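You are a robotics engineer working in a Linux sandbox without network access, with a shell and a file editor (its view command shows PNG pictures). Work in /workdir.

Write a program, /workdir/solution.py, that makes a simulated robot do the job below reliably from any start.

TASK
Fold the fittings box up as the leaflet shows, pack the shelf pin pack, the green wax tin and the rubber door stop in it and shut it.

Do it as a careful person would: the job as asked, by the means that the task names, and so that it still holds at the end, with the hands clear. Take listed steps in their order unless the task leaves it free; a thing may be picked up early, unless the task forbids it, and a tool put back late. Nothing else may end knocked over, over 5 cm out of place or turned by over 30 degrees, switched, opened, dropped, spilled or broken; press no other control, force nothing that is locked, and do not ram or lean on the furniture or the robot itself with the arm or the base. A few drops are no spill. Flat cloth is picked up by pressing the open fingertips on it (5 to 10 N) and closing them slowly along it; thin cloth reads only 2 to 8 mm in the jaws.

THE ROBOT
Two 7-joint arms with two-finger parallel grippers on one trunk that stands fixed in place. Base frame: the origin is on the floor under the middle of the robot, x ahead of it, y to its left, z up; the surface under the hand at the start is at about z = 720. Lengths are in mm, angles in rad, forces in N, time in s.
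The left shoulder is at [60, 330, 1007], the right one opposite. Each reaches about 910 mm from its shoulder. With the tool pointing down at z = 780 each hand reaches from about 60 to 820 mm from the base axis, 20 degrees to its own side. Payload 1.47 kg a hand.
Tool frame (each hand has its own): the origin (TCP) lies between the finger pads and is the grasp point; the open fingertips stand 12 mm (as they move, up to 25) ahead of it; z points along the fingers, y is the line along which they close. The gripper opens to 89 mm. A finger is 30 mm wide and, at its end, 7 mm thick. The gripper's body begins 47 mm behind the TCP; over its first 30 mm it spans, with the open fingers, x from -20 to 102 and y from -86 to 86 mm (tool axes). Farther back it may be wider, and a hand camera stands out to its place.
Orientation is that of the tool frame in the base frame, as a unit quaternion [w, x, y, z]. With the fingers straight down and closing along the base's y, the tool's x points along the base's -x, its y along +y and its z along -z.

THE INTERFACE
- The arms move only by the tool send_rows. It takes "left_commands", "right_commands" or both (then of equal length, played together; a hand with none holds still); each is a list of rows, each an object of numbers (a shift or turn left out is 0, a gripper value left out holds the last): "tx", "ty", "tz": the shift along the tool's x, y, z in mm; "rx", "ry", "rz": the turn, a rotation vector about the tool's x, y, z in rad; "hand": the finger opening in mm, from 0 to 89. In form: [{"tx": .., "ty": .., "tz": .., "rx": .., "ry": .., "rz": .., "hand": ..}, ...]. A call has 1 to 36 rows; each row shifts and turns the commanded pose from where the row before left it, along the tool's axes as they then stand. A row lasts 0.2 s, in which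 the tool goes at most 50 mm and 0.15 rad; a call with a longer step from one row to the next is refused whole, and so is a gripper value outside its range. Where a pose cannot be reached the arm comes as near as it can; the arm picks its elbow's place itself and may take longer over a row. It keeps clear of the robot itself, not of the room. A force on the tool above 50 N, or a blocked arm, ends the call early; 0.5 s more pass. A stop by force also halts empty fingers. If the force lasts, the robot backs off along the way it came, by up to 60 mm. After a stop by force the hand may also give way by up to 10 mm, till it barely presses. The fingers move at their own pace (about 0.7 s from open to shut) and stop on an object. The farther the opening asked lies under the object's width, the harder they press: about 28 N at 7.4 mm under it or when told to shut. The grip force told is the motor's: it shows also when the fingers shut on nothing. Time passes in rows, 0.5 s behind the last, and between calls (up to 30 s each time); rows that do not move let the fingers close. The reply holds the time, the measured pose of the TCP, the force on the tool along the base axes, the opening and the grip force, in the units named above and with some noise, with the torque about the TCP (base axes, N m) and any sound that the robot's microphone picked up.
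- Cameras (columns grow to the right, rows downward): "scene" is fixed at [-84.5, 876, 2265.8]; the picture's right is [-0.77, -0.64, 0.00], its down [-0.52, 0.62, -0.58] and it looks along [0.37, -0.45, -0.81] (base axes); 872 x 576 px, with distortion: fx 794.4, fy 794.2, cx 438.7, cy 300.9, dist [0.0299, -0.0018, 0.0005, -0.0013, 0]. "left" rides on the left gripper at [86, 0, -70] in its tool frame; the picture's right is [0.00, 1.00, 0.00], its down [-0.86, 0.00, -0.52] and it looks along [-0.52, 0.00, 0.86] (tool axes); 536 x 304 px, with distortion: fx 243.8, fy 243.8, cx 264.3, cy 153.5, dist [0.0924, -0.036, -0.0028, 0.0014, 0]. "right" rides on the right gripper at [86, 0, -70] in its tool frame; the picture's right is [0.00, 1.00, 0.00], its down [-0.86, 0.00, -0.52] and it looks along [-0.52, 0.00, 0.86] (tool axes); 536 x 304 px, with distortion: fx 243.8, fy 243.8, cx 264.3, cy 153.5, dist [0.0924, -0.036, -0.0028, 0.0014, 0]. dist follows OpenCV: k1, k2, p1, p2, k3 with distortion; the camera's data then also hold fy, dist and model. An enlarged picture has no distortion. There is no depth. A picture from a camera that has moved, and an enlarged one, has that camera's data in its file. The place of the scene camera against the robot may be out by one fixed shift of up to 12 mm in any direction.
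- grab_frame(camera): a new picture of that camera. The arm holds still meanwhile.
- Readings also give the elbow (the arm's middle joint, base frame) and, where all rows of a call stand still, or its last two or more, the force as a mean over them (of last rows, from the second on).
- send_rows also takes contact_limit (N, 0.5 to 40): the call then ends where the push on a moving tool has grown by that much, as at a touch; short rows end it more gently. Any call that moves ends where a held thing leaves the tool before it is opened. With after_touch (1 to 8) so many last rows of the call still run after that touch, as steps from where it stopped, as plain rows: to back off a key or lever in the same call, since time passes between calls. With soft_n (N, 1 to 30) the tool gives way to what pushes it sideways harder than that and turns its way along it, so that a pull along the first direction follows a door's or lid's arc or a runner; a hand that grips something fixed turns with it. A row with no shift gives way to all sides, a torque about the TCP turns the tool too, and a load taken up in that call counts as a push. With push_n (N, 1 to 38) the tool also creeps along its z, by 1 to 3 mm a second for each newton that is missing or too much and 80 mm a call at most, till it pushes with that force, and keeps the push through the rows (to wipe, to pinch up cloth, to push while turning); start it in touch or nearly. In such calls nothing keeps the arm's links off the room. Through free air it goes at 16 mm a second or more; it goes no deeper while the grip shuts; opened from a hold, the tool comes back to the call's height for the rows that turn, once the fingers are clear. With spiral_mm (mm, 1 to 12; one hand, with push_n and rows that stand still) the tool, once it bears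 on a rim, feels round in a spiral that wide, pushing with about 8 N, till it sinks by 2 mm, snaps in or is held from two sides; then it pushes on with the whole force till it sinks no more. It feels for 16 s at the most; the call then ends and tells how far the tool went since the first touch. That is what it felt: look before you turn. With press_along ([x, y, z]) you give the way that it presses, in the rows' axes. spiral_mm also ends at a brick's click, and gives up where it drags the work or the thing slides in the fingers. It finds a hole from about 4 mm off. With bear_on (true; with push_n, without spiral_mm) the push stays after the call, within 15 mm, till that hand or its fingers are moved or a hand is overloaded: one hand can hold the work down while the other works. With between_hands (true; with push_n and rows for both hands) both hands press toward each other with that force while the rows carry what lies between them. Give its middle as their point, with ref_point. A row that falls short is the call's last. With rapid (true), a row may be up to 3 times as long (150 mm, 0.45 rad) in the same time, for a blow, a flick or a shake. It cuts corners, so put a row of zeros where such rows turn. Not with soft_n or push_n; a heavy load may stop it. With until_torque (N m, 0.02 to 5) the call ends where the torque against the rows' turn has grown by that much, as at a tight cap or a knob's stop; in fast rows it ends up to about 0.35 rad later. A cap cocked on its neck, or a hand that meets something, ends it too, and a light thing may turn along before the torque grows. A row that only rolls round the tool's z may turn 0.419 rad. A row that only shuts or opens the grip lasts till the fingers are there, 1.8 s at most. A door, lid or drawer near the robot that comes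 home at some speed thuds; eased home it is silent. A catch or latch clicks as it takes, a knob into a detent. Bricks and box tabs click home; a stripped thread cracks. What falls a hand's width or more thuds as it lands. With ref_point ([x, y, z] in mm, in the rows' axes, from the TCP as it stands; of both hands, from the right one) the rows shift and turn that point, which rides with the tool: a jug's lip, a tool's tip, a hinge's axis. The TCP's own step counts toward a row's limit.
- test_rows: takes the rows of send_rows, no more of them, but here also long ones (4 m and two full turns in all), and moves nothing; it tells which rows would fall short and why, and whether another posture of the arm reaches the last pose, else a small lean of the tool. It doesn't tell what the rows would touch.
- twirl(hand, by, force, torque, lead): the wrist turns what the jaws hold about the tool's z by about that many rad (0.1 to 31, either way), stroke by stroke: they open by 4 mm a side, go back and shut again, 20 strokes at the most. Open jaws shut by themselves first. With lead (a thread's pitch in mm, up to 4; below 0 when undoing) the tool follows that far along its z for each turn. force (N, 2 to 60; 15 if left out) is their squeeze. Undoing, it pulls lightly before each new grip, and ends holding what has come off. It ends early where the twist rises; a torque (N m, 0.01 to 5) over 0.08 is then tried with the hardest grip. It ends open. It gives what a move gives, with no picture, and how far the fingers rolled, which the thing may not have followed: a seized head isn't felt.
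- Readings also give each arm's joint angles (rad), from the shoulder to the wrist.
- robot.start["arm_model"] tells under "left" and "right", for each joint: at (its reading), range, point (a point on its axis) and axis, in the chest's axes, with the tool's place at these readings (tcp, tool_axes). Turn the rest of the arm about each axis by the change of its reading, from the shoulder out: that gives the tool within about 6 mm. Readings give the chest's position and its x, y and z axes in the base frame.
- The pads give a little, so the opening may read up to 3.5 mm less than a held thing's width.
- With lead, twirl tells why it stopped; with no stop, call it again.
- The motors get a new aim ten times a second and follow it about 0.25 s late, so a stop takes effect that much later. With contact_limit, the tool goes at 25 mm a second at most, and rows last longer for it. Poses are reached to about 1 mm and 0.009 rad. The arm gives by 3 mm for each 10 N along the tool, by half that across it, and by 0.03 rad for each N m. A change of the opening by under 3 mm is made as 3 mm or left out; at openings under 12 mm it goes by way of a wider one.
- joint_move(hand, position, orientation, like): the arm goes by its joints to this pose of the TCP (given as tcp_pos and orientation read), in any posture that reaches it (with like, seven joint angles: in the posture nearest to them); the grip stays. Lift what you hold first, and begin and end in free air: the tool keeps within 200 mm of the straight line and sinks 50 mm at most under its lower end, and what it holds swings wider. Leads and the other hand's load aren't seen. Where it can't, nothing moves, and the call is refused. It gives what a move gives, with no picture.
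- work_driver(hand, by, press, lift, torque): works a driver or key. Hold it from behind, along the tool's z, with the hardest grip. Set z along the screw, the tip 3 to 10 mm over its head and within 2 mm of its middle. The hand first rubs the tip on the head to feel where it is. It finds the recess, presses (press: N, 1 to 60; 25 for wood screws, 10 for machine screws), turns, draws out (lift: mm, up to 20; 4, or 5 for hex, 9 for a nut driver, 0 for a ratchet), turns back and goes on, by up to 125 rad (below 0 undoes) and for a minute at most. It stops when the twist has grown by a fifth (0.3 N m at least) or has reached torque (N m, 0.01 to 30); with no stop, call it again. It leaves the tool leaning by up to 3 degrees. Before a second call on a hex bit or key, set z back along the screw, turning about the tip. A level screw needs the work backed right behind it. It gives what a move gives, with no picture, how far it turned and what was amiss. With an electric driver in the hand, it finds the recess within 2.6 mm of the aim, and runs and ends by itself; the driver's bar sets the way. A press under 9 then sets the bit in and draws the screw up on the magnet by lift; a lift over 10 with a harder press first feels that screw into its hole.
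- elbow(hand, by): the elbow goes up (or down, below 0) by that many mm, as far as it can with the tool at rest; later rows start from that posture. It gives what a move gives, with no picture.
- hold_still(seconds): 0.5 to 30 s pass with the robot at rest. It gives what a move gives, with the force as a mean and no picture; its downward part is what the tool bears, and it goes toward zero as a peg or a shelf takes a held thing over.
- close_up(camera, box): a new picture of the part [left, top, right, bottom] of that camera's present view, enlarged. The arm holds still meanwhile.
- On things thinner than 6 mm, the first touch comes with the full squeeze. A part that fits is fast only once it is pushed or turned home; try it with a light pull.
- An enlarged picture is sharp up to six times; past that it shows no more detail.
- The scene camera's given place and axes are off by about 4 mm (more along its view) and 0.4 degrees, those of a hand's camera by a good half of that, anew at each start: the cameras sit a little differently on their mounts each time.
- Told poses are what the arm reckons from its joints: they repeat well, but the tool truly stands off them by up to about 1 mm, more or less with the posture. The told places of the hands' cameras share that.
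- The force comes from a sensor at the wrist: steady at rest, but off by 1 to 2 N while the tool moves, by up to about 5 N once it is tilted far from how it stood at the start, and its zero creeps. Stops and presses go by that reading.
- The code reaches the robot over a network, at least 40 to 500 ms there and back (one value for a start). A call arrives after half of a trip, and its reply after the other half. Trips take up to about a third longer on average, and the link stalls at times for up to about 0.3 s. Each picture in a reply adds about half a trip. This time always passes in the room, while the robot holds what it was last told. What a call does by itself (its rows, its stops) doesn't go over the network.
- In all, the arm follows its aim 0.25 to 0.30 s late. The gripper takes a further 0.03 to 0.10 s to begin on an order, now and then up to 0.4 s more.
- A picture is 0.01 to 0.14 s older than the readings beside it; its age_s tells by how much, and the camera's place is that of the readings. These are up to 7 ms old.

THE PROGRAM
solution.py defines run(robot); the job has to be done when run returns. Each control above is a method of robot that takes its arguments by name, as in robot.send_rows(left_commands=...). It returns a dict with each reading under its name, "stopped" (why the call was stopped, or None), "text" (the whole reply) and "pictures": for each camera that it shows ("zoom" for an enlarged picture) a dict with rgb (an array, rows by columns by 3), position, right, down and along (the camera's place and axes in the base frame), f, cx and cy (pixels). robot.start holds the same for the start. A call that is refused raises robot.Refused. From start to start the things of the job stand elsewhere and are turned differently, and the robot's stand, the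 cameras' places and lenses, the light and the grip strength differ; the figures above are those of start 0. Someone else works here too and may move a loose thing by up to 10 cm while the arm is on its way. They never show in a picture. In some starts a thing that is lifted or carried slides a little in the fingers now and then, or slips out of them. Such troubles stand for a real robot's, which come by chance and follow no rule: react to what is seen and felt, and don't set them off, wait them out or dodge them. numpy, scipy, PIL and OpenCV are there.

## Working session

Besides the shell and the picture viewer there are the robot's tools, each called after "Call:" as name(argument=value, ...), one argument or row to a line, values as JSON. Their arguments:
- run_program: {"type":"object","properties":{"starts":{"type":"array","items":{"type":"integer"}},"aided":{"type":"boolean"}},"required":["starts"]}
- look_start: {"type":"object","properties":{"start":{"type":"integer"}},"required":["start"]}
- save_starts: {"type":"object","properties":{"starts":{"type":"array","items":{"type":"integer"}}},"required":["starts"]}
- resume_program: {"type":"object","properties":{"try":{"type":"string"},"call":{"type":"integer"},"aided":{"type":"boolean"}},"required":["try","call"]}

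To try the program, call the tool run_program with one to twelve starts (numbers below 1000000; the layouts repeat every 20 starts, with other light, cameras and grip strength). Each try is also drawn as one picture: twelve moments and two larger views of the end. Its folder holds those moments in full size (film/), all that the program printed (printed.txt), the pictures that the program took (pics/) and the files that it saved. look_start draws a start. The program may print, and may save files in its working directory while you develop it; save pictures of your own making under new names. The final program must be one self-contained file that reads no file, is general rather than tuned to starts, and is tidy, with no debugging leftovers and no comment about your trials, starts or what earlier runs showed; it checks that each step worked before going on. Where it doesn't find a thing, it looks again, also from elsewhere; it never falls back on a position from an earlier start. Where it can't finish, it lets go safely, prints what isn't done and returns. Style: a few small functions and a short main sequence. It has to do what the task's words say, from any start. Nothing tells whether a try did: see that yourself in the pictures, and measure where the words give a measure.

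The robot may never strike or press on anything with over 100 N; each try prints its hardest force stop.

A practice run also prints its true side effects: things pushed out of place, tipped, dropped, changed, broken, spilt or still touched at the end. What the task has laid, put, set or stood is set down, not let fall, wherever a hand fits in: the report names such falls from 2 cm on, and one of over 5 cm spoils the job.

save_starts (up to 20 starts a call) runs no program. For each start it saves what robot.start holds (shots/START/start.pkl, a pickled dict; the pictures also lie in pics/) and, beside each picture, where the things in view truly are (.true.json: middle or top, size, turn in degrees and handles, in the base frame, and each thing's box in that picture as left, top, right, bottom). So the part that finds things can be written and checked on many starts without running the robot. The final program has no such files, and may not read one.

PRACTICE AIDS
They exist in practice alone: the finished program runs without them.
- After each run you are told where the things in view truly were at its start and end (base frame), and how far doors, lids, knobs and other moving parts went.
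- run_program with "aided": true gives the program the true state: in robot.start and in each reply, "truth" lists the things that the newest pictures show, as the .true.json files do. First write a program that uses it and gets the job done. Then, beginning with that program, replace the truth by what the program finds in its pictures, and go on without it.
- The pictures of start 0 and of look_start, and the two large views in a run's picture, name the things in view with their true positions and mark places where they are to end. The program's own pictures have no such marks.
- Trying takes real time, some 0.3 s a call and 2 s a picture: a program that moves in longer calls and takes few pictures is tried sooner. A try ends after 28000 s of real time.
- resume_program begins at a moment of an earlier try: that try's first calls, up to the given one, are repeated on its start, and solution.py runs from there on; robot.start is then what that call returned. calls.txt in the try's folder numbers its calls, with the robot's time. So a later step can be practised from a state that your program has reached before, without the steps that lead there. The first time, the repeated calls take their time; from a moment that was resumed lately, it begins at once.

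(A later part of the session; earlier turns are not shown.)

View /workdir/runs/092_start278/film.png

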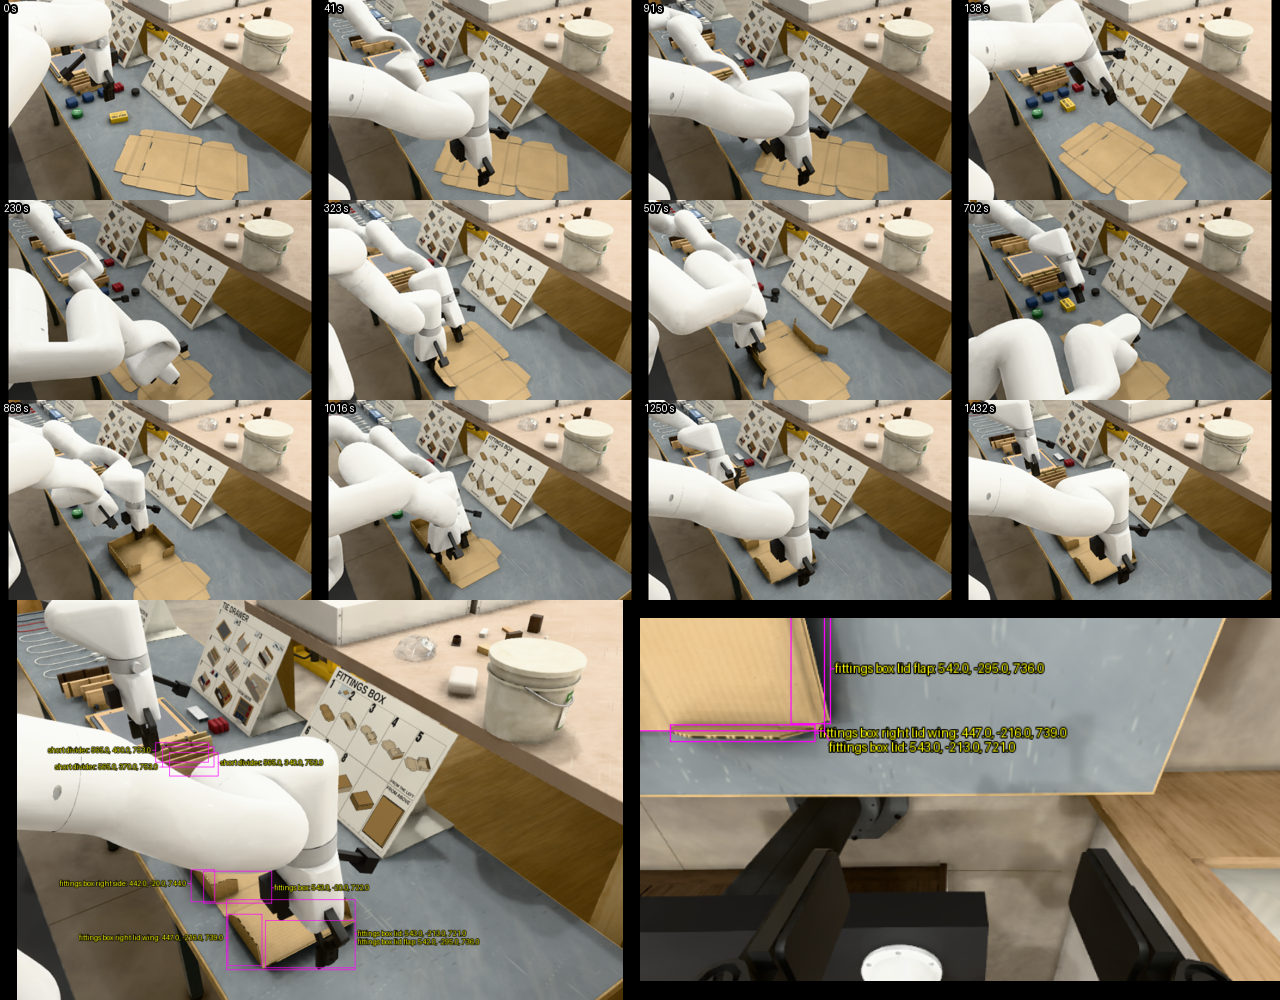

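```bash
cd /workdir; ls; ls dev runs | head -150; wc -l dev/*.py solution.py; cat dev/job.py
```

```text
__pycache__
dev
lg.sh
mk.sh
pics
runs
shots
show.sh
sm.py
solution.py
start0
view
dev:
arm.py
arm_080.py
arm_087.py
col.py
dbg.py
e.py
edit1.py
final_092.py
j1.py
job.py
job_074.py
job_080.py
job_082.py
job_087.py
job_old.py
kin.py
lay.py
moves.py
moves_074.py
moves_080.py
moves_082.py
moves_087.py
off.py
old
see.py
see_082.py
see_087.py
sheet.py
t1.py
t10.py
t11.py
t12.py
t13.py
t2.py
t3.py
t4.py
t5.py
t6.py
t7.py
t8.py
t9.py
vis.py

runs:
002_start1
003_start1
004_start1
005_start1
006_start1
007_start1
008_start1
009_start1
010_start1
011_start1
012_start1
013_start1
014_start1
015_start1
016_start1
017_start1
018_start1
019_start1
020_start1
021_start1
022_start1
023_start1
024_start1
025_start1
026_start1
027_start1
028_start1
029_start1
030_start1
031_start1
032_start1
033_start1
034_start1
035_start1
036_start1
037_start1
038_start1
039_start1
040_start1
041_start1
042_start1
043_start1
044_start1
045_start1
046_start1
047_start1
048_start1
049_start1
050_start1
051_start1
052_start1
053_start1
054_start1
055_start1
056_start1
057_start1
057_start3
057_start4
058_start16
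059_start16
059_start8
060_start8
061_start12
061_start8
062_start8
063_start7
063_start8
064_start1
064_start12
064_start14
064_start17
064_start3
064_start4
064_start7
064_start8
065_start7
066_start7
067_start7
068_start2
068_start7
068_start8
069_start2
070_start2
071_start2
072_start2
073_start7
074_start12
074_start15
074_start18
074_start2
074_start6
074_start9
075_start9
076_start9
077_start15
077_start5
077_start7
077_start9
078_start9
079_start5
080_start11
080_start15
080_start19
080_start5
081_start19
   244 dev/arm.py
   226 dev/arm_080.py
   230 dev/arm_087.py
    27 dev/col.py
    71 dev/dbg.py
    29 dev/e.py
   315 dev/edit1.py
  1210 dev/final_092.py
   120 dev/j1.py
   416 dev/job.py
   367 dev/job_074.py
   377 dev/job_080.py
   383 dev/job_082.py
   395 dev/job_087.py
   346 dev/job_old.py
    32 dev/kin.py
    15 dev/lay.py
   399 dev/moves.py
   340 dev/moves_074.py
   352 dev/moves_080.py
   352 dev/moves_082.py
   379 dev/moves_087.py
    20 dev/off.py
   151 dev/see.py
   142 dev/see_082.py
   144 dev/see_087.py
    11 dev/sheet.py
    11 dev/t1.py
    22 dev/t10.py
    33 dev/t11.py
    22 dev/t12.py
     9 dev/t13.py
    13 dev/t2.py
     8 dev/t3.py
    10 dev/t4.py
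    18 dev/t5.py
    17 dev/t6.py
     7 dev/t7.py
    18 dev/t8.py
    18 dev/t9.py
    23 dev/vis.py
  1210 solution.py
  8532 total


# ---- The job's steps ----

@dataclass
class Item:
    name: str
    colour: str
    length: float
    width: float
    height: float
    spot: tuple     # its place in the box

    def outline(self):
        if self.length > self.width:
            return vec(*[(x * self.length / 2, y * self.width / 2, 0) for x in (-1, 1) for y in (-1, 1)])
        return vec(*[(*sincos(angle), 0) for angle in range(0, 360, 20)]) * self.width / 2


ITEMS = [Item('shelf pin pack', 'yellow', 75, 45, 26, (-42, 0)),
         Item('green wax tin', 'green', 49, 49, 24, (42, -26)),
         Item('rubber door stop', 'black', 41, 41, 30, (42, 32))]
LOOKOUTS = [(560, 100), (640, 140), (610, 10), (610, 250), (510, 170), (560, -80)]    # for the left camera
GRIP_LEAN, GRIP_HEIGHT, SET_HEADING = 20.0, 12.0, -90.0
SIDES = {'near': 1, 'far': -1}
TRAY_PLACE = Box(542, -172, 180)    # where both hands reach all round the tray


def picture(arms, hand):
    return View(arms.call('grab_frame', camera=hand)['pictures'][hand])


def look(arms, hand, camera, heading=0.0, lean=20.0):
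    """A picture from a hand's camera at this place (x, y, height), with the fingers open and out of the way."""
    pose = Pose(vec(0, 0, TABLE), wrist_range(hand, heading), -lean * vec(*sincos(heading)[::-1]), 89.0)
    travel(arms, hand, pose.shifted(vec(*camera) + Z * TABLE - pose.tcp - pose.axes @ (86, 0, -70)))
    return picture(arms, hand)


def stand_by(arms, hand):
    """Move a hand out of the other one's way."""
    pose = Pose(vec(450, 200 if hand == 'left' else -420, TABLE + 200), 0.0, vec(0, 0), arms.aim[hand].gap)
    if np.linalg.norm(arms.aim[hand].tip - pose.tip) > 20:
        travel(arms, hand, pose)


def let_go(arms):
    """Open a hand that pinches something, and lift both."""
    for hand in HANDS:
        here = arms.measured(hand)
        with suppress(Trouble):
            if here.gap > arms.aim[hand].gap + 1.5:
                arms.move({hand: [replace(here, gap=min(89, here.gap + 15))] * 4})
            release(arms, hand, 150)


def around(point, radius):
    return np.linalg.norm(GRID - point[:2], axis=2) < radius


def spot_item(view, item, region):
    """How well the item shows in a region of the table, and its place and turn as a Box."""
    plan = view.plan(item.colour, item.height * 0.7) * np.float32(region)
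    return match(plan, [item.outline()], range(0, 180, 3) if item.length > item.width else [0])


def grip_pose(point, heading, gap, height=GRIP_HEIGHT):
    return Pose(vec(*point[:2], TABLE + height), heading, -GRIP_LEAN * vec(*sincos(heading)[::-1]), gap)


def grip_heading(item, place, free):
    """A heading within reach that puts the fingers across the item and clear of its neighbours."""
    away = (place.origin - SHOULDER['left'])[:2]
    outward = np.degrees(np.arctan2(away[1], away[0]))
    if item.length > item.width:
        return wrap(2 * place.yaw, 2 * (outward - 30)) / 2

    def crowding(heading):
        feet = [[(x, side * (item.width / 2 + y), 0) for x in (-24, 20) for y in (8, 30)] for side in (-1, 1)]
        return 1 - free[draw(free.shape, cells(Box(*place.origin[:2], heading).world(feet))) > 0].mean()

    headings = outward + np.arange(-45 if np.linalg.norm(away) > 660 else -120, 46, 15)
    return min(headings, key=lambda heading: crowding(heading) + abs(heading - SET_HEADING) / 1000)


def pick_up(arms, item, place, free):
    """Close in on an item until two looks agree on where it is, and take it."""
    for _ in range(4):
        heading, before = grip_heading(item, place, free), place
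        travel(arms, 'left', grip_pose(place.origin, heading, 89, 110), 110)
        score, place = spot_item(picture(arms, 'left'), item, around(before.origin, 160))
        if score < 0.42:
            raise Trouble(f'the {item.name} is not where it was')
        if np.linalg.norm(place.origin - before.origin) < 18:
            break
    if item.length > item.width:
        heading = wrap(2 * place.yaw, 2 * heading) / 2
    arms.go({'left': [grip_pose(place.origin, heading, item.width + 22, 60)] * 3}, pace=20)
    arms.go({'left': [grip_pose(place.origin, heading, item.width + 22)] * 2}, pace=5, contact_limit=8)
    arms.go({'left': [grip_pose(place.origin, heading, item.width - 6)] * 5})
    if abs(arms.measured('left').gap - item.width + 1) > 3.5:
        raise Trouble(f'the fingers missed the {item.name}')


def set_down(arms, item, point, over):
    """Carry the held item to a point, with its bottom this high over the table, and lower it until it touches."""
    held, height = arms.aim['left'], GRIP_HEIGHT + over
    arms.carrying = True
    try:
        arms.go({'left': [held.raised(TABLE + height), grip_pose(point, SET_HEADING, held.gap, height)]}, pace=20)
    finally:
        if arms.measured('left').gap > held.gap + 2:
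            arms.move({'left': [arms.aim['left'].raised(TABLE + GRIP_HEIGHT - 6)]}, pace=4, contact_limit=4)
        arms.carrying = False
    opened = replace(arms.aim['left'], gap=item.width + 14)
    arms.go({'left': [opened] * 4 + [opened.raised(TABLE + 110)]}, pace=20)


def table_edge(view):
    """How far ahead of the robot the table begins."""
    bare = cv2.morphologyEx(np.uint8(view.plan('table') > 0.5), cv2.MORPH_OPEN, disc(4))
    _, patches, stats, _ = cv2.connectedComponentsWithStats(bare)
    return np.percentile(GRID[patches == 1 + np.argmax(stats[1:, cv2.CC_STAT_AREA]), 0], 0.5)


def work_area(box, blank_place, lid_place):
    """The part of the table that the blank, the tray and the fingers will sweep."""
    swept = [box.toward(blank_place, t).world(corners) for t in np.linspace(0, 1, 8) for corners in panel_corners({})]
    swept += [place.world([(x, y, 0) for x in (-half, half) for y in (front, 100)]) for place, half, front
              in ((blank_place, 165, -140), (TRAY_PLACE, 165, -140), (TRAY_PLACE, 40, -260), (lid_place, 110, -85))]
    return cv2.dilate(draw(GRID.shape, map(cells, swept)), disc(8 / CELL)) > 0


def free_spot(free, near):
    """A roomy spot on the free table within the left hand's reach, not far from near."""
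    room = cv2.distanceTransform(cv2.morphologyEx(np.uint8(free), cv2.MORPH_CLOSE, disc(2)), cv2.DIST_L2, 5) * CELL
    room *= (abs(GRID[..., 0] - 565) < 145) & (GRID[..., 1] > 0)
    merit = np.minimum(room, 70) - 0.02 * np.linalg.norm(GRID - near[:2], axis=2)
    best = np.unravel_index(np.argmax(merit), room.shape)
    if room[best] < 35:
        raise Trouble('there is no room to put things aside')
    return GRID[best]


class Job:
    """What is known of the box, the items and the free table, and the looks that keep it up to date."""

    def __init__(self, robot):
        self.arms, self.camera_error = Arms(robot), np.zeros(3)
        self.box = TRAY_PLACE    # until the box has been seen, this only aims the first look
        self.folds = {name: 0.0 for name in PANELS if name != 'base'}
        self.places = {}
        self.view = self.edge = self.free = self.goal = self.lid_place = None

    def inspect(self, expected=(), turned=45):
        """Find the box anew from above, and measure the creases that are given with their expected angles."""
        stand_by(self.arms, 'left')
        for aside in ((0, 0), (0, 0), (30, -90), (-30, 90)):
            x, y = self.box.world((0, 50, 0))[:2] + aside
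            self.view = look(self.arms, 'right', (np.clip(x, 520, 620), y, 430))
            self.view.position -= self.camera_error
            folds, before = {**self.folds, **dict(expected)}, self.box
            yaws = before.yaw + np.arange(-turned, turned + 1, 5)
            score, box = match(self.view.plan('card', CARD), panel_corners(folds), yaws)
            if score > 0.4:
                self.box, self.folds = fit_box(self.view, box, folds, list(expected))
                if self.box.near(before, 60, 180):
                    return stand_by(self.arms, 'right')
        raise Trouble('the box is nowhere to be seen')

    def calibrate(self):
        """The camera's error turns with the hand and the blank does not, so a look at a half turn tells them apart."""
        x, y, _ = self.box.world((0, 50, 0))
        view = look(self.arms, 'right', (min(x, 550), y, 390), heading=180)
        stand_by(self.arms, 'right')
        error = (self.box.origin - fit_box(view, self.box, self.folds)[0].origin) / 2
        if np.linalg.norm(error) > 12:
            raise Trouble('the blank does not show in the same place twice')
        self.camera_error, self.box = error, self.box.shifted(-error)

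    def survey(self, items):
        """Look over the table beside the box, from more places while one of these items is missing."""
        stand_by(self.arms, 'right')
        self.free, scores = np.zeros(GRID.shape[:2], bool), {item.name: 0 for item in items}
        for count, lookout in enumerate(LOOKOUTS):
            view = look(self.arms, 'left', (*lookout, 450))
            self.free |= view.plan('table') > 0
            for item in items:
                score, place = spot_item(view, item, around((570, 100), 330) & (GRID[..., 0] > self.edge))
                if score > scores[item.name]:
                    scores[item.name], self.places[item.name] = score, place
            if count and min(scores.values()) > 0.7:
                return
        if min(scores.values()) < 0.5:
            raise Trouble(f'the {min(scores, key=scores.get)} is nowhere to be seen')

    def attempt(self, what, action):
        """Tells whether the action ran to its end."""
        try:
            action()
        except Trouble as trouble:
            print(f'Trying to {what}: {trouble}')
            let_go(self.arms)
            return False
        return True

    def work(self, what, action, done, tries=4):
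        """Do a step, and do it again while it breaks off or a look afterwards shows that it did not come off."""
        for _ in range(tries):
            completed, came_off = self.attempt(what, action), done()
            if completed and came_off:
                return
        if not came_off:
            raise Trouble(f'could not {what}')

    def place_box(self, goal, mm, degrees):
        """Slide the box to where the next creases can be reached, unless it is that near already."""
        self.goal, slide = goal, slide_tray if self.folds['front wall'] > 80 else drag
        for _ in range(3):
            if not self.box.near(goal, mm, degrees):
                self.attempt('slide the box into reach', lambda: slide(self.arms, self.box, goal))
                self.inspect()
        if not self.box.near(goal, 45, 14):
            raise Trouble('could not slide the box into reach')

    def bend(self, what, action, goals):
        """A step whose outcome is the creases' angles; goals gives each as (least, expected, most)."""
        def in_place():
            self.place_box(self.goal, 28, 9)
            action(self.arms, self.box)

        def reached():
            self.inspect({name: expected for name, (_, expected, _) in goals.items()})
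            return all(least <= self.folds[name] <= most for name, (least, _, most) in goals.items())

        self.work(what, in_place, reached)


def clear_table(job, area):
    """Put aside the items that lie in this area."""
    def in_the_way(item):
        return area[draw(area.shape, [cells(job.places[item.name].world(item.outline()))]) > 0].any()

    def put_aside():
        if item := next(filter(in_the_way, ITEMS), None):
            spot = free_spot(job.free & ~area, job.places[item.name].origin)
            pick_up(job.arms, item, job.places[item.name], job.free)
            set_down(job.arms, item, spot, 40)

    def clear():
        job.survey(ITEMS)
        return not any(map(in_the_way, ITEMS))

    if not clear():
        job.work('make room for folding', put_aside, clear, tries=8)


def place_blank(job):
    """Bring the blank square to the robot, with room for a finger between its near side and the table's edge."""
    job.inspect(turned=180)
    job.edge = table_edge(job.view)
    x = np.clip(job.edge + 175, 542, 610)
    blank_place, job.lid_place = Box(x, -170, 180), Box(max(x - 10, 542), -20, 180)
    clear_table(job, work_area(job.box, blank_place, job.lid_place))
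    job.inspect()
    job.place_box(blank_place, 15, 4)
    job.attempt('check the camera', job.calibrate)


def raise_side(job, side):
    sx, anyhow = SIDES[side], (-180, -45, 180)

    def action(arms, box):
        hold(arms, 'left', box.stance('left', (-25 * sx, -55, CARD), 180, -25), 30)
        if job.folds[f'{side} side'] < 70:
            FlatPanel(arms, 'right', box, (101.5 * sx, 20), (sx, 0), 45.5).bend_over(170, squash=25)
        set_upright(arms, box, (101.5 * sx, 20), 84)
        release(arms, 'left')

    job.bend(f'raise the {side} side', action,
             {f'{side} side': (75, 84, 92), f'{side} front ear': anyhow, f'{side} back ear': anyhow})


def fold_ears(job, side):
    sx, inside = SIDES[side], (40, 90, 180)

    def action(arms, box):
        hold(arms, 'left', box.stance('left', (0, -152, CARD), 180, -25), 30)
        for end, sy in (('front', -1), ('back', 1)):
            if job.folds[f'{side} {end} ear'] < 40:
                fold_ear(arms, box, sx, sy)
        set_upright(arms, box, (101.5 * sx, 0), 91)
        release(arms, 'left')

    job.bend(f'fold the {side} ears in', action,
             {f'{side} side': (86, 90, 100), f'{side} front ear': inside, f'{side} back ear': inside})


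def fold_front(job):
    hidden = (-180, 90, 180)
    goals = {'front wall': (80, 90, 105), 'wall top': hidden, 'inner wall': hidden}

    def action(arms, box):
        hold(arms, 'right', box.stance('right', (0, 45, CARD), 180, 25), 30)
        if sum(job.folds[name] for name in goals) < 120:
            panel = FlatPanel(arms, 'left', box, (0, -121.5), (0, -1), 49.5)
            if (error := panel.catch()) is not None:
                panel.tilt()
                box = box.shifted(error * (np.linalg.norm(error) < 8))
            raise_front(arms, box)
            crease_inner_wall(arms, box)
        arms.clicks = 0
        roll_front(arms, box)
        pinch_front(arms, box)
        press_tabs_home(arms, box)

    job.bend('roll the front wall', action, goals)
    job.folds.update({name: 90 for name in job.folds if re.search('side|ear$|front|top|inner', name)})


def raise_wing(job, side):
    sx = SIDES[side]

    def action(arms, box):
        hold(arms, 'left', box.stance('left', (-30 * sx, 140, CARD), 180, -25), 30)
        if job.folds[f'{side} wing'] < 100:
            FlatPanel(arms, 'right', box, (97 * sx, 205), (sx, 0), 38).bend_over(170, squash=10)
        set_upright(arms, box, (97 * sx, 205), 94)
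        release(arms, 'left')

    job.bend(f'raise the {side} wing', action, {f'{side} wing': (84, 93, 120)})


def fold_flap(job):
    def action(arms, box):
        hold(arms, 'left', box.stance('left', (0, 135, CARD), 180, -25), 30)
        FlatPanel(arms, 'right', box, (0, 265), (0, 1), 36, push=18).bend_over(105)
        release(arms, 'left')

    job.bend('fold the flap', action, {'flap': (35, 60, 90)})


def fold(job):
    """The leaflet's steps up to the open tray, with the lid's wings and flap bent up."""
    place_blank(job)
    for side in SIDES:
        raise_side(job, side)
    fold_ears(job, 'near')
    job.place_box(TRAY_PLACE, 20, 5)
    fold_ears(job, 'far')
    fold_front(job)
    job.place_box(job.lid_place, 12, 4)
    for side in SIDES:
        raise_wing(job, side)
    fold_flap(job)


def pack(job, item):
    def action():
        job.survey([item])
        floor = draw(GRID.shape, [cells(job.box.world([(x, y, 0) for x in (-95, 95) for y in (-65, 70)]))]) > 0
        pick_up(job.arms, item, job.places[item.name], job.free | floor)
        set_down(job.arms, item, job.box.world((*item.spot, 0)), 62)

    def done():
        job.inspect()
        score, place = spot_item(job.view, item, around(job.box.origin, 160))
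        return score > 0.45 and np.linalg.norm(job.box.local(place.origin)[:2] - item.spot) < 14

    job.work(f'pack the {item.name}', action, done, tries=6)


def shut(job):
    def lid_angle():
        return job.folds['back wall'] + job.folds['lid']

    def action():
        arms, box = job.arms, job.box
        if lid_angle() < 160:
            hold(arms, 'left', box.stance('left', (-40, -70.5, 48), 180, -30), 28)
            if job.folds['back wall'] < 15:
                crease_back_wall(arms, box)
            swing_lid(arms, box)
            tuck_flap(arms, box, 68)
        elif lid_angle() <= 175:
            travel(arms, 'left', box.stance('left', (0, -130, 80), 180, -45))
            travel(arms, 'right', astride(box, 72, 4))
            tuck_flap(arms, box, 76)
        stand_by(arms, 'left')
        press_lid(arms, box)

    def done():
        job.arms.call('hold_still', seconds=5)
        job.inspect(dict.fromkeys(('back wall', 'lid', 'flap'), 90))
        if lid_angle() > 150:
            view = look(job.arms, 'right', (*job.box.world((0, 260, 0))[:2], 220), job.box.yaw + 90, -15)
            job.folds = fit_box(view, job.box, job.folds, ('back wall', 'lid'))[1]
            stand_by(job.arms, 'right')
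        return lid_angle() > 175

    job.work('shut the lid', action, done)


def run(robot):
    job = Job(robot)
    steps = {'fold the box': fold,
             **{f'pack the {item.name}': partial(pack, item=item) for item in ITEMS},
             'shut the box': shut}
    for count, step in enumerate(steps.values()):
        try:
            step(job)
        except Trouble as trouble:
            let_go(job.arms)
            print(f"Stopped: {trouble}. Not done: {', '.join(list(steps)[count:])}.")
            return
    print('The box is folded, packed and shut.')
```

```bash
cd /workdir; cat dev/arm.py
```

```text
"""Fold the fittings box as its leaflet shows, pack the three items in it and shut it.

One hand holds the card down while the other bends a crease. After each step a hand camera looks at the box and a
model of the blank is fitted to the picture, which tells where the box now lies and whether the step came off.
Lengths are in mm, angles in degrees and forces in N. Read from the bottom up: run(), the job's steps, seeing,
the hands' moves, the arms.
"""
import re
from contextlib import suppress
from dataclasses import dataclass, replace
from functools import partial

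import cv2
import numpy as np
from scipy.spatial.transform import Rotation

TABLE = 720.0
X, Y, Z = np.eye(3)
HANDS = ('left', 'right')
JOINT_STIFFNESS = np.array([1500., 1500., 1000., 1000., 1000., 800., 800.])   # N m / rad
TOOL_GIVE = np.diag([0.15, 0.15, 0.3])                                        # mm / N
ELBOW_OUT = [-0.7, 0.85, 0.9, 1.8, -0.7, 0.9]                                 # rad
SHOULDER = {'left': (60, 330, 1007), 'right': (60, -330, 1007)}
PAD_WIDTH, PAD_THICK, PAD_FACE = 31.0, 7.0, 5.5
CARD = 3.0                                                                    # its thickness


class Trouble(Exception):
    """A step did not come off."""


def vec(*a):
    return np.array(a, float)


def unit(v):
    return np.asarray(v, float) / np.linalg.norm(v)


def turn(axis, degrees):
    return Rotation.from_rotvec(unit(axis) * np.radians(degrees)).as_matrix()


def sincos(degrees):
    return np.sin(np.radians(degrees)), np.cos(np.radians(degrees))


def wrap(degrees, middle=0.0):
    return (degrees - middle + 180.0) % 360.0 - 180.0 + middle


# ---- The arms ----

def wrist_range(hand, heading):
    """The same heading, in the range through which this wrist can roll."""
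    return wrap(heading, 32.0 if hand == 'right' else -32.0)


def finger_reach(gap):
    """How far the fingertips stand ahead of the TCP at this opening."""
    return np.sqrt(55.0 ** 2 - (gap / 2 - 9) ** 2) - 30.0


def tool_axes(heading, lean):
    """Fingers down, camera side toward heading, top leaning by lean (degrees toward x and y)."""
    upright = turn(Z, heading) @ np.diag([1., -1., -1.])
    return Rotation.from_rotvec(np.radians([-lean[1], lean[0], 0])).as_matrix() @ upright


@dataclass
class Pose:
    tip: np.ndarray      # the point midway between the fingertips
    heading: float
    lean: np.ndarray
    gap: float

    @property
    def axes(self):
        return tool_axes(self.heading, self.lean)

    @property
    def tcp(self):
        return self.tip - self.axes[:, 2] * finger_reach(self.gap)

    def shifted(self, by):
        return replace(self, tip=self.tip + by)

    def raised(self, z):
        return self.shifted(Z * (z - self.tip[2]))

    def toward(self, other, t):
        return Pose(*(a + (b - a) * t for a, b in zip(vars(self).values(), vars(other).values())))


class Arms:
    """Both arms, moved along ways of poses."""

    def __init__(self, robot):
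        self.robot, self.last = robot, robot.start
        self.carrying, self.clicks = False, 0
        self.model = robot.start['arm_model']
        self.aim, self.zero = {}, {hand: np.zeros(3) for hand in HANDS}
        for hand in HANDS:
            self.resync(hand)

    def call(self, control, **arguments):
        try:
            reply = getattr(self.robot, control)(**arguments)
        except self.robot.Refused as refusal:
            raise Trouble(f'{control} was refused: {refusal}')
        self.clicks += ''.join(re.findall('heard:.*', reply['text'])).count('click')
        if 'left_tcp_pos' in reply:
            self.last = reply
        return reply

    def measured(self, hand):
        w, x, y, z = self.last[hand + '_orientation']
        axes = Rotation.from_quat([x, y, z, w]).as_matrix()
        up, gap = -axes[:, 2], self.last[hand + '_opening']
        lean = up[:2] / max(np.hypot(*up[:2]), 1e-9) * np.degrees(np.arccos(min(up[2], 1.0)))
        ahead = tool_axes(0, lean).T @ axes[:, 0]
        heading = wrist_range(hand, np.degrees(np.arctan2(-ahead[1], ahead[0])))
        return Pose(self.last[hand + '_tcp_pos'] + axes[:, 2] * finger_reach(gap), heading, lean, gap)

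    def force(self, hand):
        return self.last[hand + '_wrist_force'] - self.zero[hand]

    def tare(self, hand, pose):
        """Come to rest at a pose in free air and take the force and the pose read there as true."""
        self.go({hand: [pose] * 3}, pace=10)
        self.zero[hand] = np.array(self.last[hand + '_wrist_force'])
        self.resync(hand)

    def resync(self, hand):
        """Take the pose where the hand stands as its aim."""
        now = self.measured(hand)
        gap = self.aim[hand].gap if hand in self.aim else now.gap
        self.aim[hand] = replace(now, gap=gap).shifted(now.axes[:, 2] * (finger_reach(gap) - finger_reach(now.gap)))

    def kinematics(self, hand, joints):
        """The TCP, the tool's axes and the 6 x 7 Jacobian at these joint angles."""
        model = self.model[hand]
        moved, shift, points, axes = np.eye(3), np.zeros(3), [], []
        for angle, at, point, axis in zip(joints, model['at'], model['point'], model['axis']):
            points.append(moved @ point + shift)
            axes.append(moved @ axis)
            step = turn(axes[-1], np.degrees(angle - at))
            moved, shift = step @ moved, step @ (shift - points[-1]) + points[-1]
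        tcp = moved @ model['tcp'] + shift
        jacobian = np.c_[np.cross(axes, tcp - np.array(points)), axes].T
        return tcp + self.last['chest position'], moved @ np.transpose(model['tool_axes']), jacobian

    def posture(self, hand, pose):
        """Joint angles for a pose, with the elbow out to the side, away from where the shoulder locks."""
        roll = np.radians(30 + (pose.heading if hand == 'left' else -pose.heading))
        joints, scale = vec(*ELBOW_OUT, roll), vec(300, 300, 300, 1, 1, 1)
        for _ in range(40):
            tcp, axes, jacobian = self.kinematics(hand, joints)
            miss = np.r_[pose.tcp - tcp, Rotation.from_matrix(pose.axes @ axes.T).as_rotvec()] / scale
            miss *= min(1, 0.2 / (np.linalg.norm(miss) + 1e-9))
            joints += np.linalg.pinv(jacobian / scale[:, None], 1e-3) @ miss
        return joints

    def give(self, hand):
        """The tool's shift for each newton that acts on it (3 x 3), in the present posture."""
        levers = self.kinematics(hand, self.last[hand + '_joint angles'])[2][:3]
        tool = self.aim[hand].axes
        return levers / JOINT_STIFFNESS @ levers.T / 1000 + tool @ TOOL_GIVE @ tool.T

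    def pushing(self, hand, pose, force):
        """The pose to ask for so that the tool stands at pose while it pushes with force."""
        return pose.shifted(self.give(hand) @ force)

    def steps(self, hand, way, pace, spin):
        here, out = self.aim[hand], []
        for there in way:
            angle = Rotation.from_matrix(here.axes.T @ there.axes).magnitude()
            angle = max(angle, np.radians(abs(there.heading - here.heading)))
            n = int(max(np.linalg.norm(there.tcp - here.tcp) / pace, angle / spin, 0)) + 1
            out += [here.toward(there, (i + 1) / n) for i in range(n)]
            here = there
        return out

    def row(self, here, there):
        shift = here.axes.T @ (there.tcp - here.tcp)
        spin = Rotation.from_matrix(here.axes.T @ there.axes).as_rotvec()
        return dict(zip(('tx', 'ty', 'tz', 'rx', 'ry', 'rz', 'hand'),
                        map(float, (*shift, *spin, np.clip(there.gap, 0, 89)))))

    def move(self, ways, pace=35.0, spin=0.125, **options):
        """Take each named hand through its poses. Returns why it was stopped, or None."""
        plans = {hand: self.steps(hand, way, pace, spin) for hand, way in ways.items()}
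        while any(plans.values()):
            count = min(36, max(map(len, plans.values())))
            parts = {hand: (plan + [plan[-1] if plan else self.aim[hand]] * count)[:count]
                     for hand, plan in plans.items()}
            rows = {hand + '_commands': [self.row(*pair) for pair in zip([self.aim[hand]] + part, part)]
                    for hand, part in parts.items()}
            stopped = self.call('send_rows', **rows, **options)['stopped']
            if stopped and 'left the tool' in stopped and not self.carrying:
                count = int(re.search(r'row (\d+)', stopped).group(1))
                self.recover({hand: part[count - 1] for hand, part in parts.items()})
            elif stopped:
                for hand in HANDS:
                    self.resync(hand)
                return stopped
            else:
                for hand, part in parts.items():
                    self.aim[hand] = part[-1]
                    self.check_reached(hand)
            plans = {hand: plan[count:] for hand, plan in plans.items()}
        return None

    def go(self, ways, **options):
        """A move that nothing should stop."""
        stopped = self.move(ways, **options)
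        if stopped:
            raise Trouble(stopped)

    def settle(self, hand, pose):
        """Go to a pose in free air by the joints, with the elbow out to the side, if there is such a way."""
        x, y, z, w = Rotation.from_matrix(pose.axes).as_quat()
        with suppress(Trouble):
            self.call('joint_move', hand=hand, position=pose.tcp.tolist(), orientation=[w, x, y, z],
                      like=self.posture(hand, pose).tolist())
            self.resync(hand)

    def recover(self, poses):
        """Card that slides off a finger stops the call and slackens both hands: take up the aims again."""
        self.aim.update(poses)
        aims = dict(self.aim)
        for hand in HANDS:
            self.resync(hand)
        for hand in sorted(HANDS, key=lambda hand: hand in poses):
            self.move({hand: [aims[hand]]}, pace=6)

    def check_reached(self, hand):
        """Falling short does no harm high above the work, but it does near it."""
        is_at, aim = self.measured(hand), self.aim[hand]
        miss = is_at.tcp - aim.tcp - self.give(hand) @ self.force(hand)
        if np.linalg.norm(miss) > 12 or Rotation.from_matrix(is_at.axes.T @ aim.axes).magnitude() > 0.1:
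            self.resync(hand)
            if aim.tip[2] < TABLE + 105:
                raise Trouble(f'the {hand} hand cannot reach {aim.tip.round()}')
```

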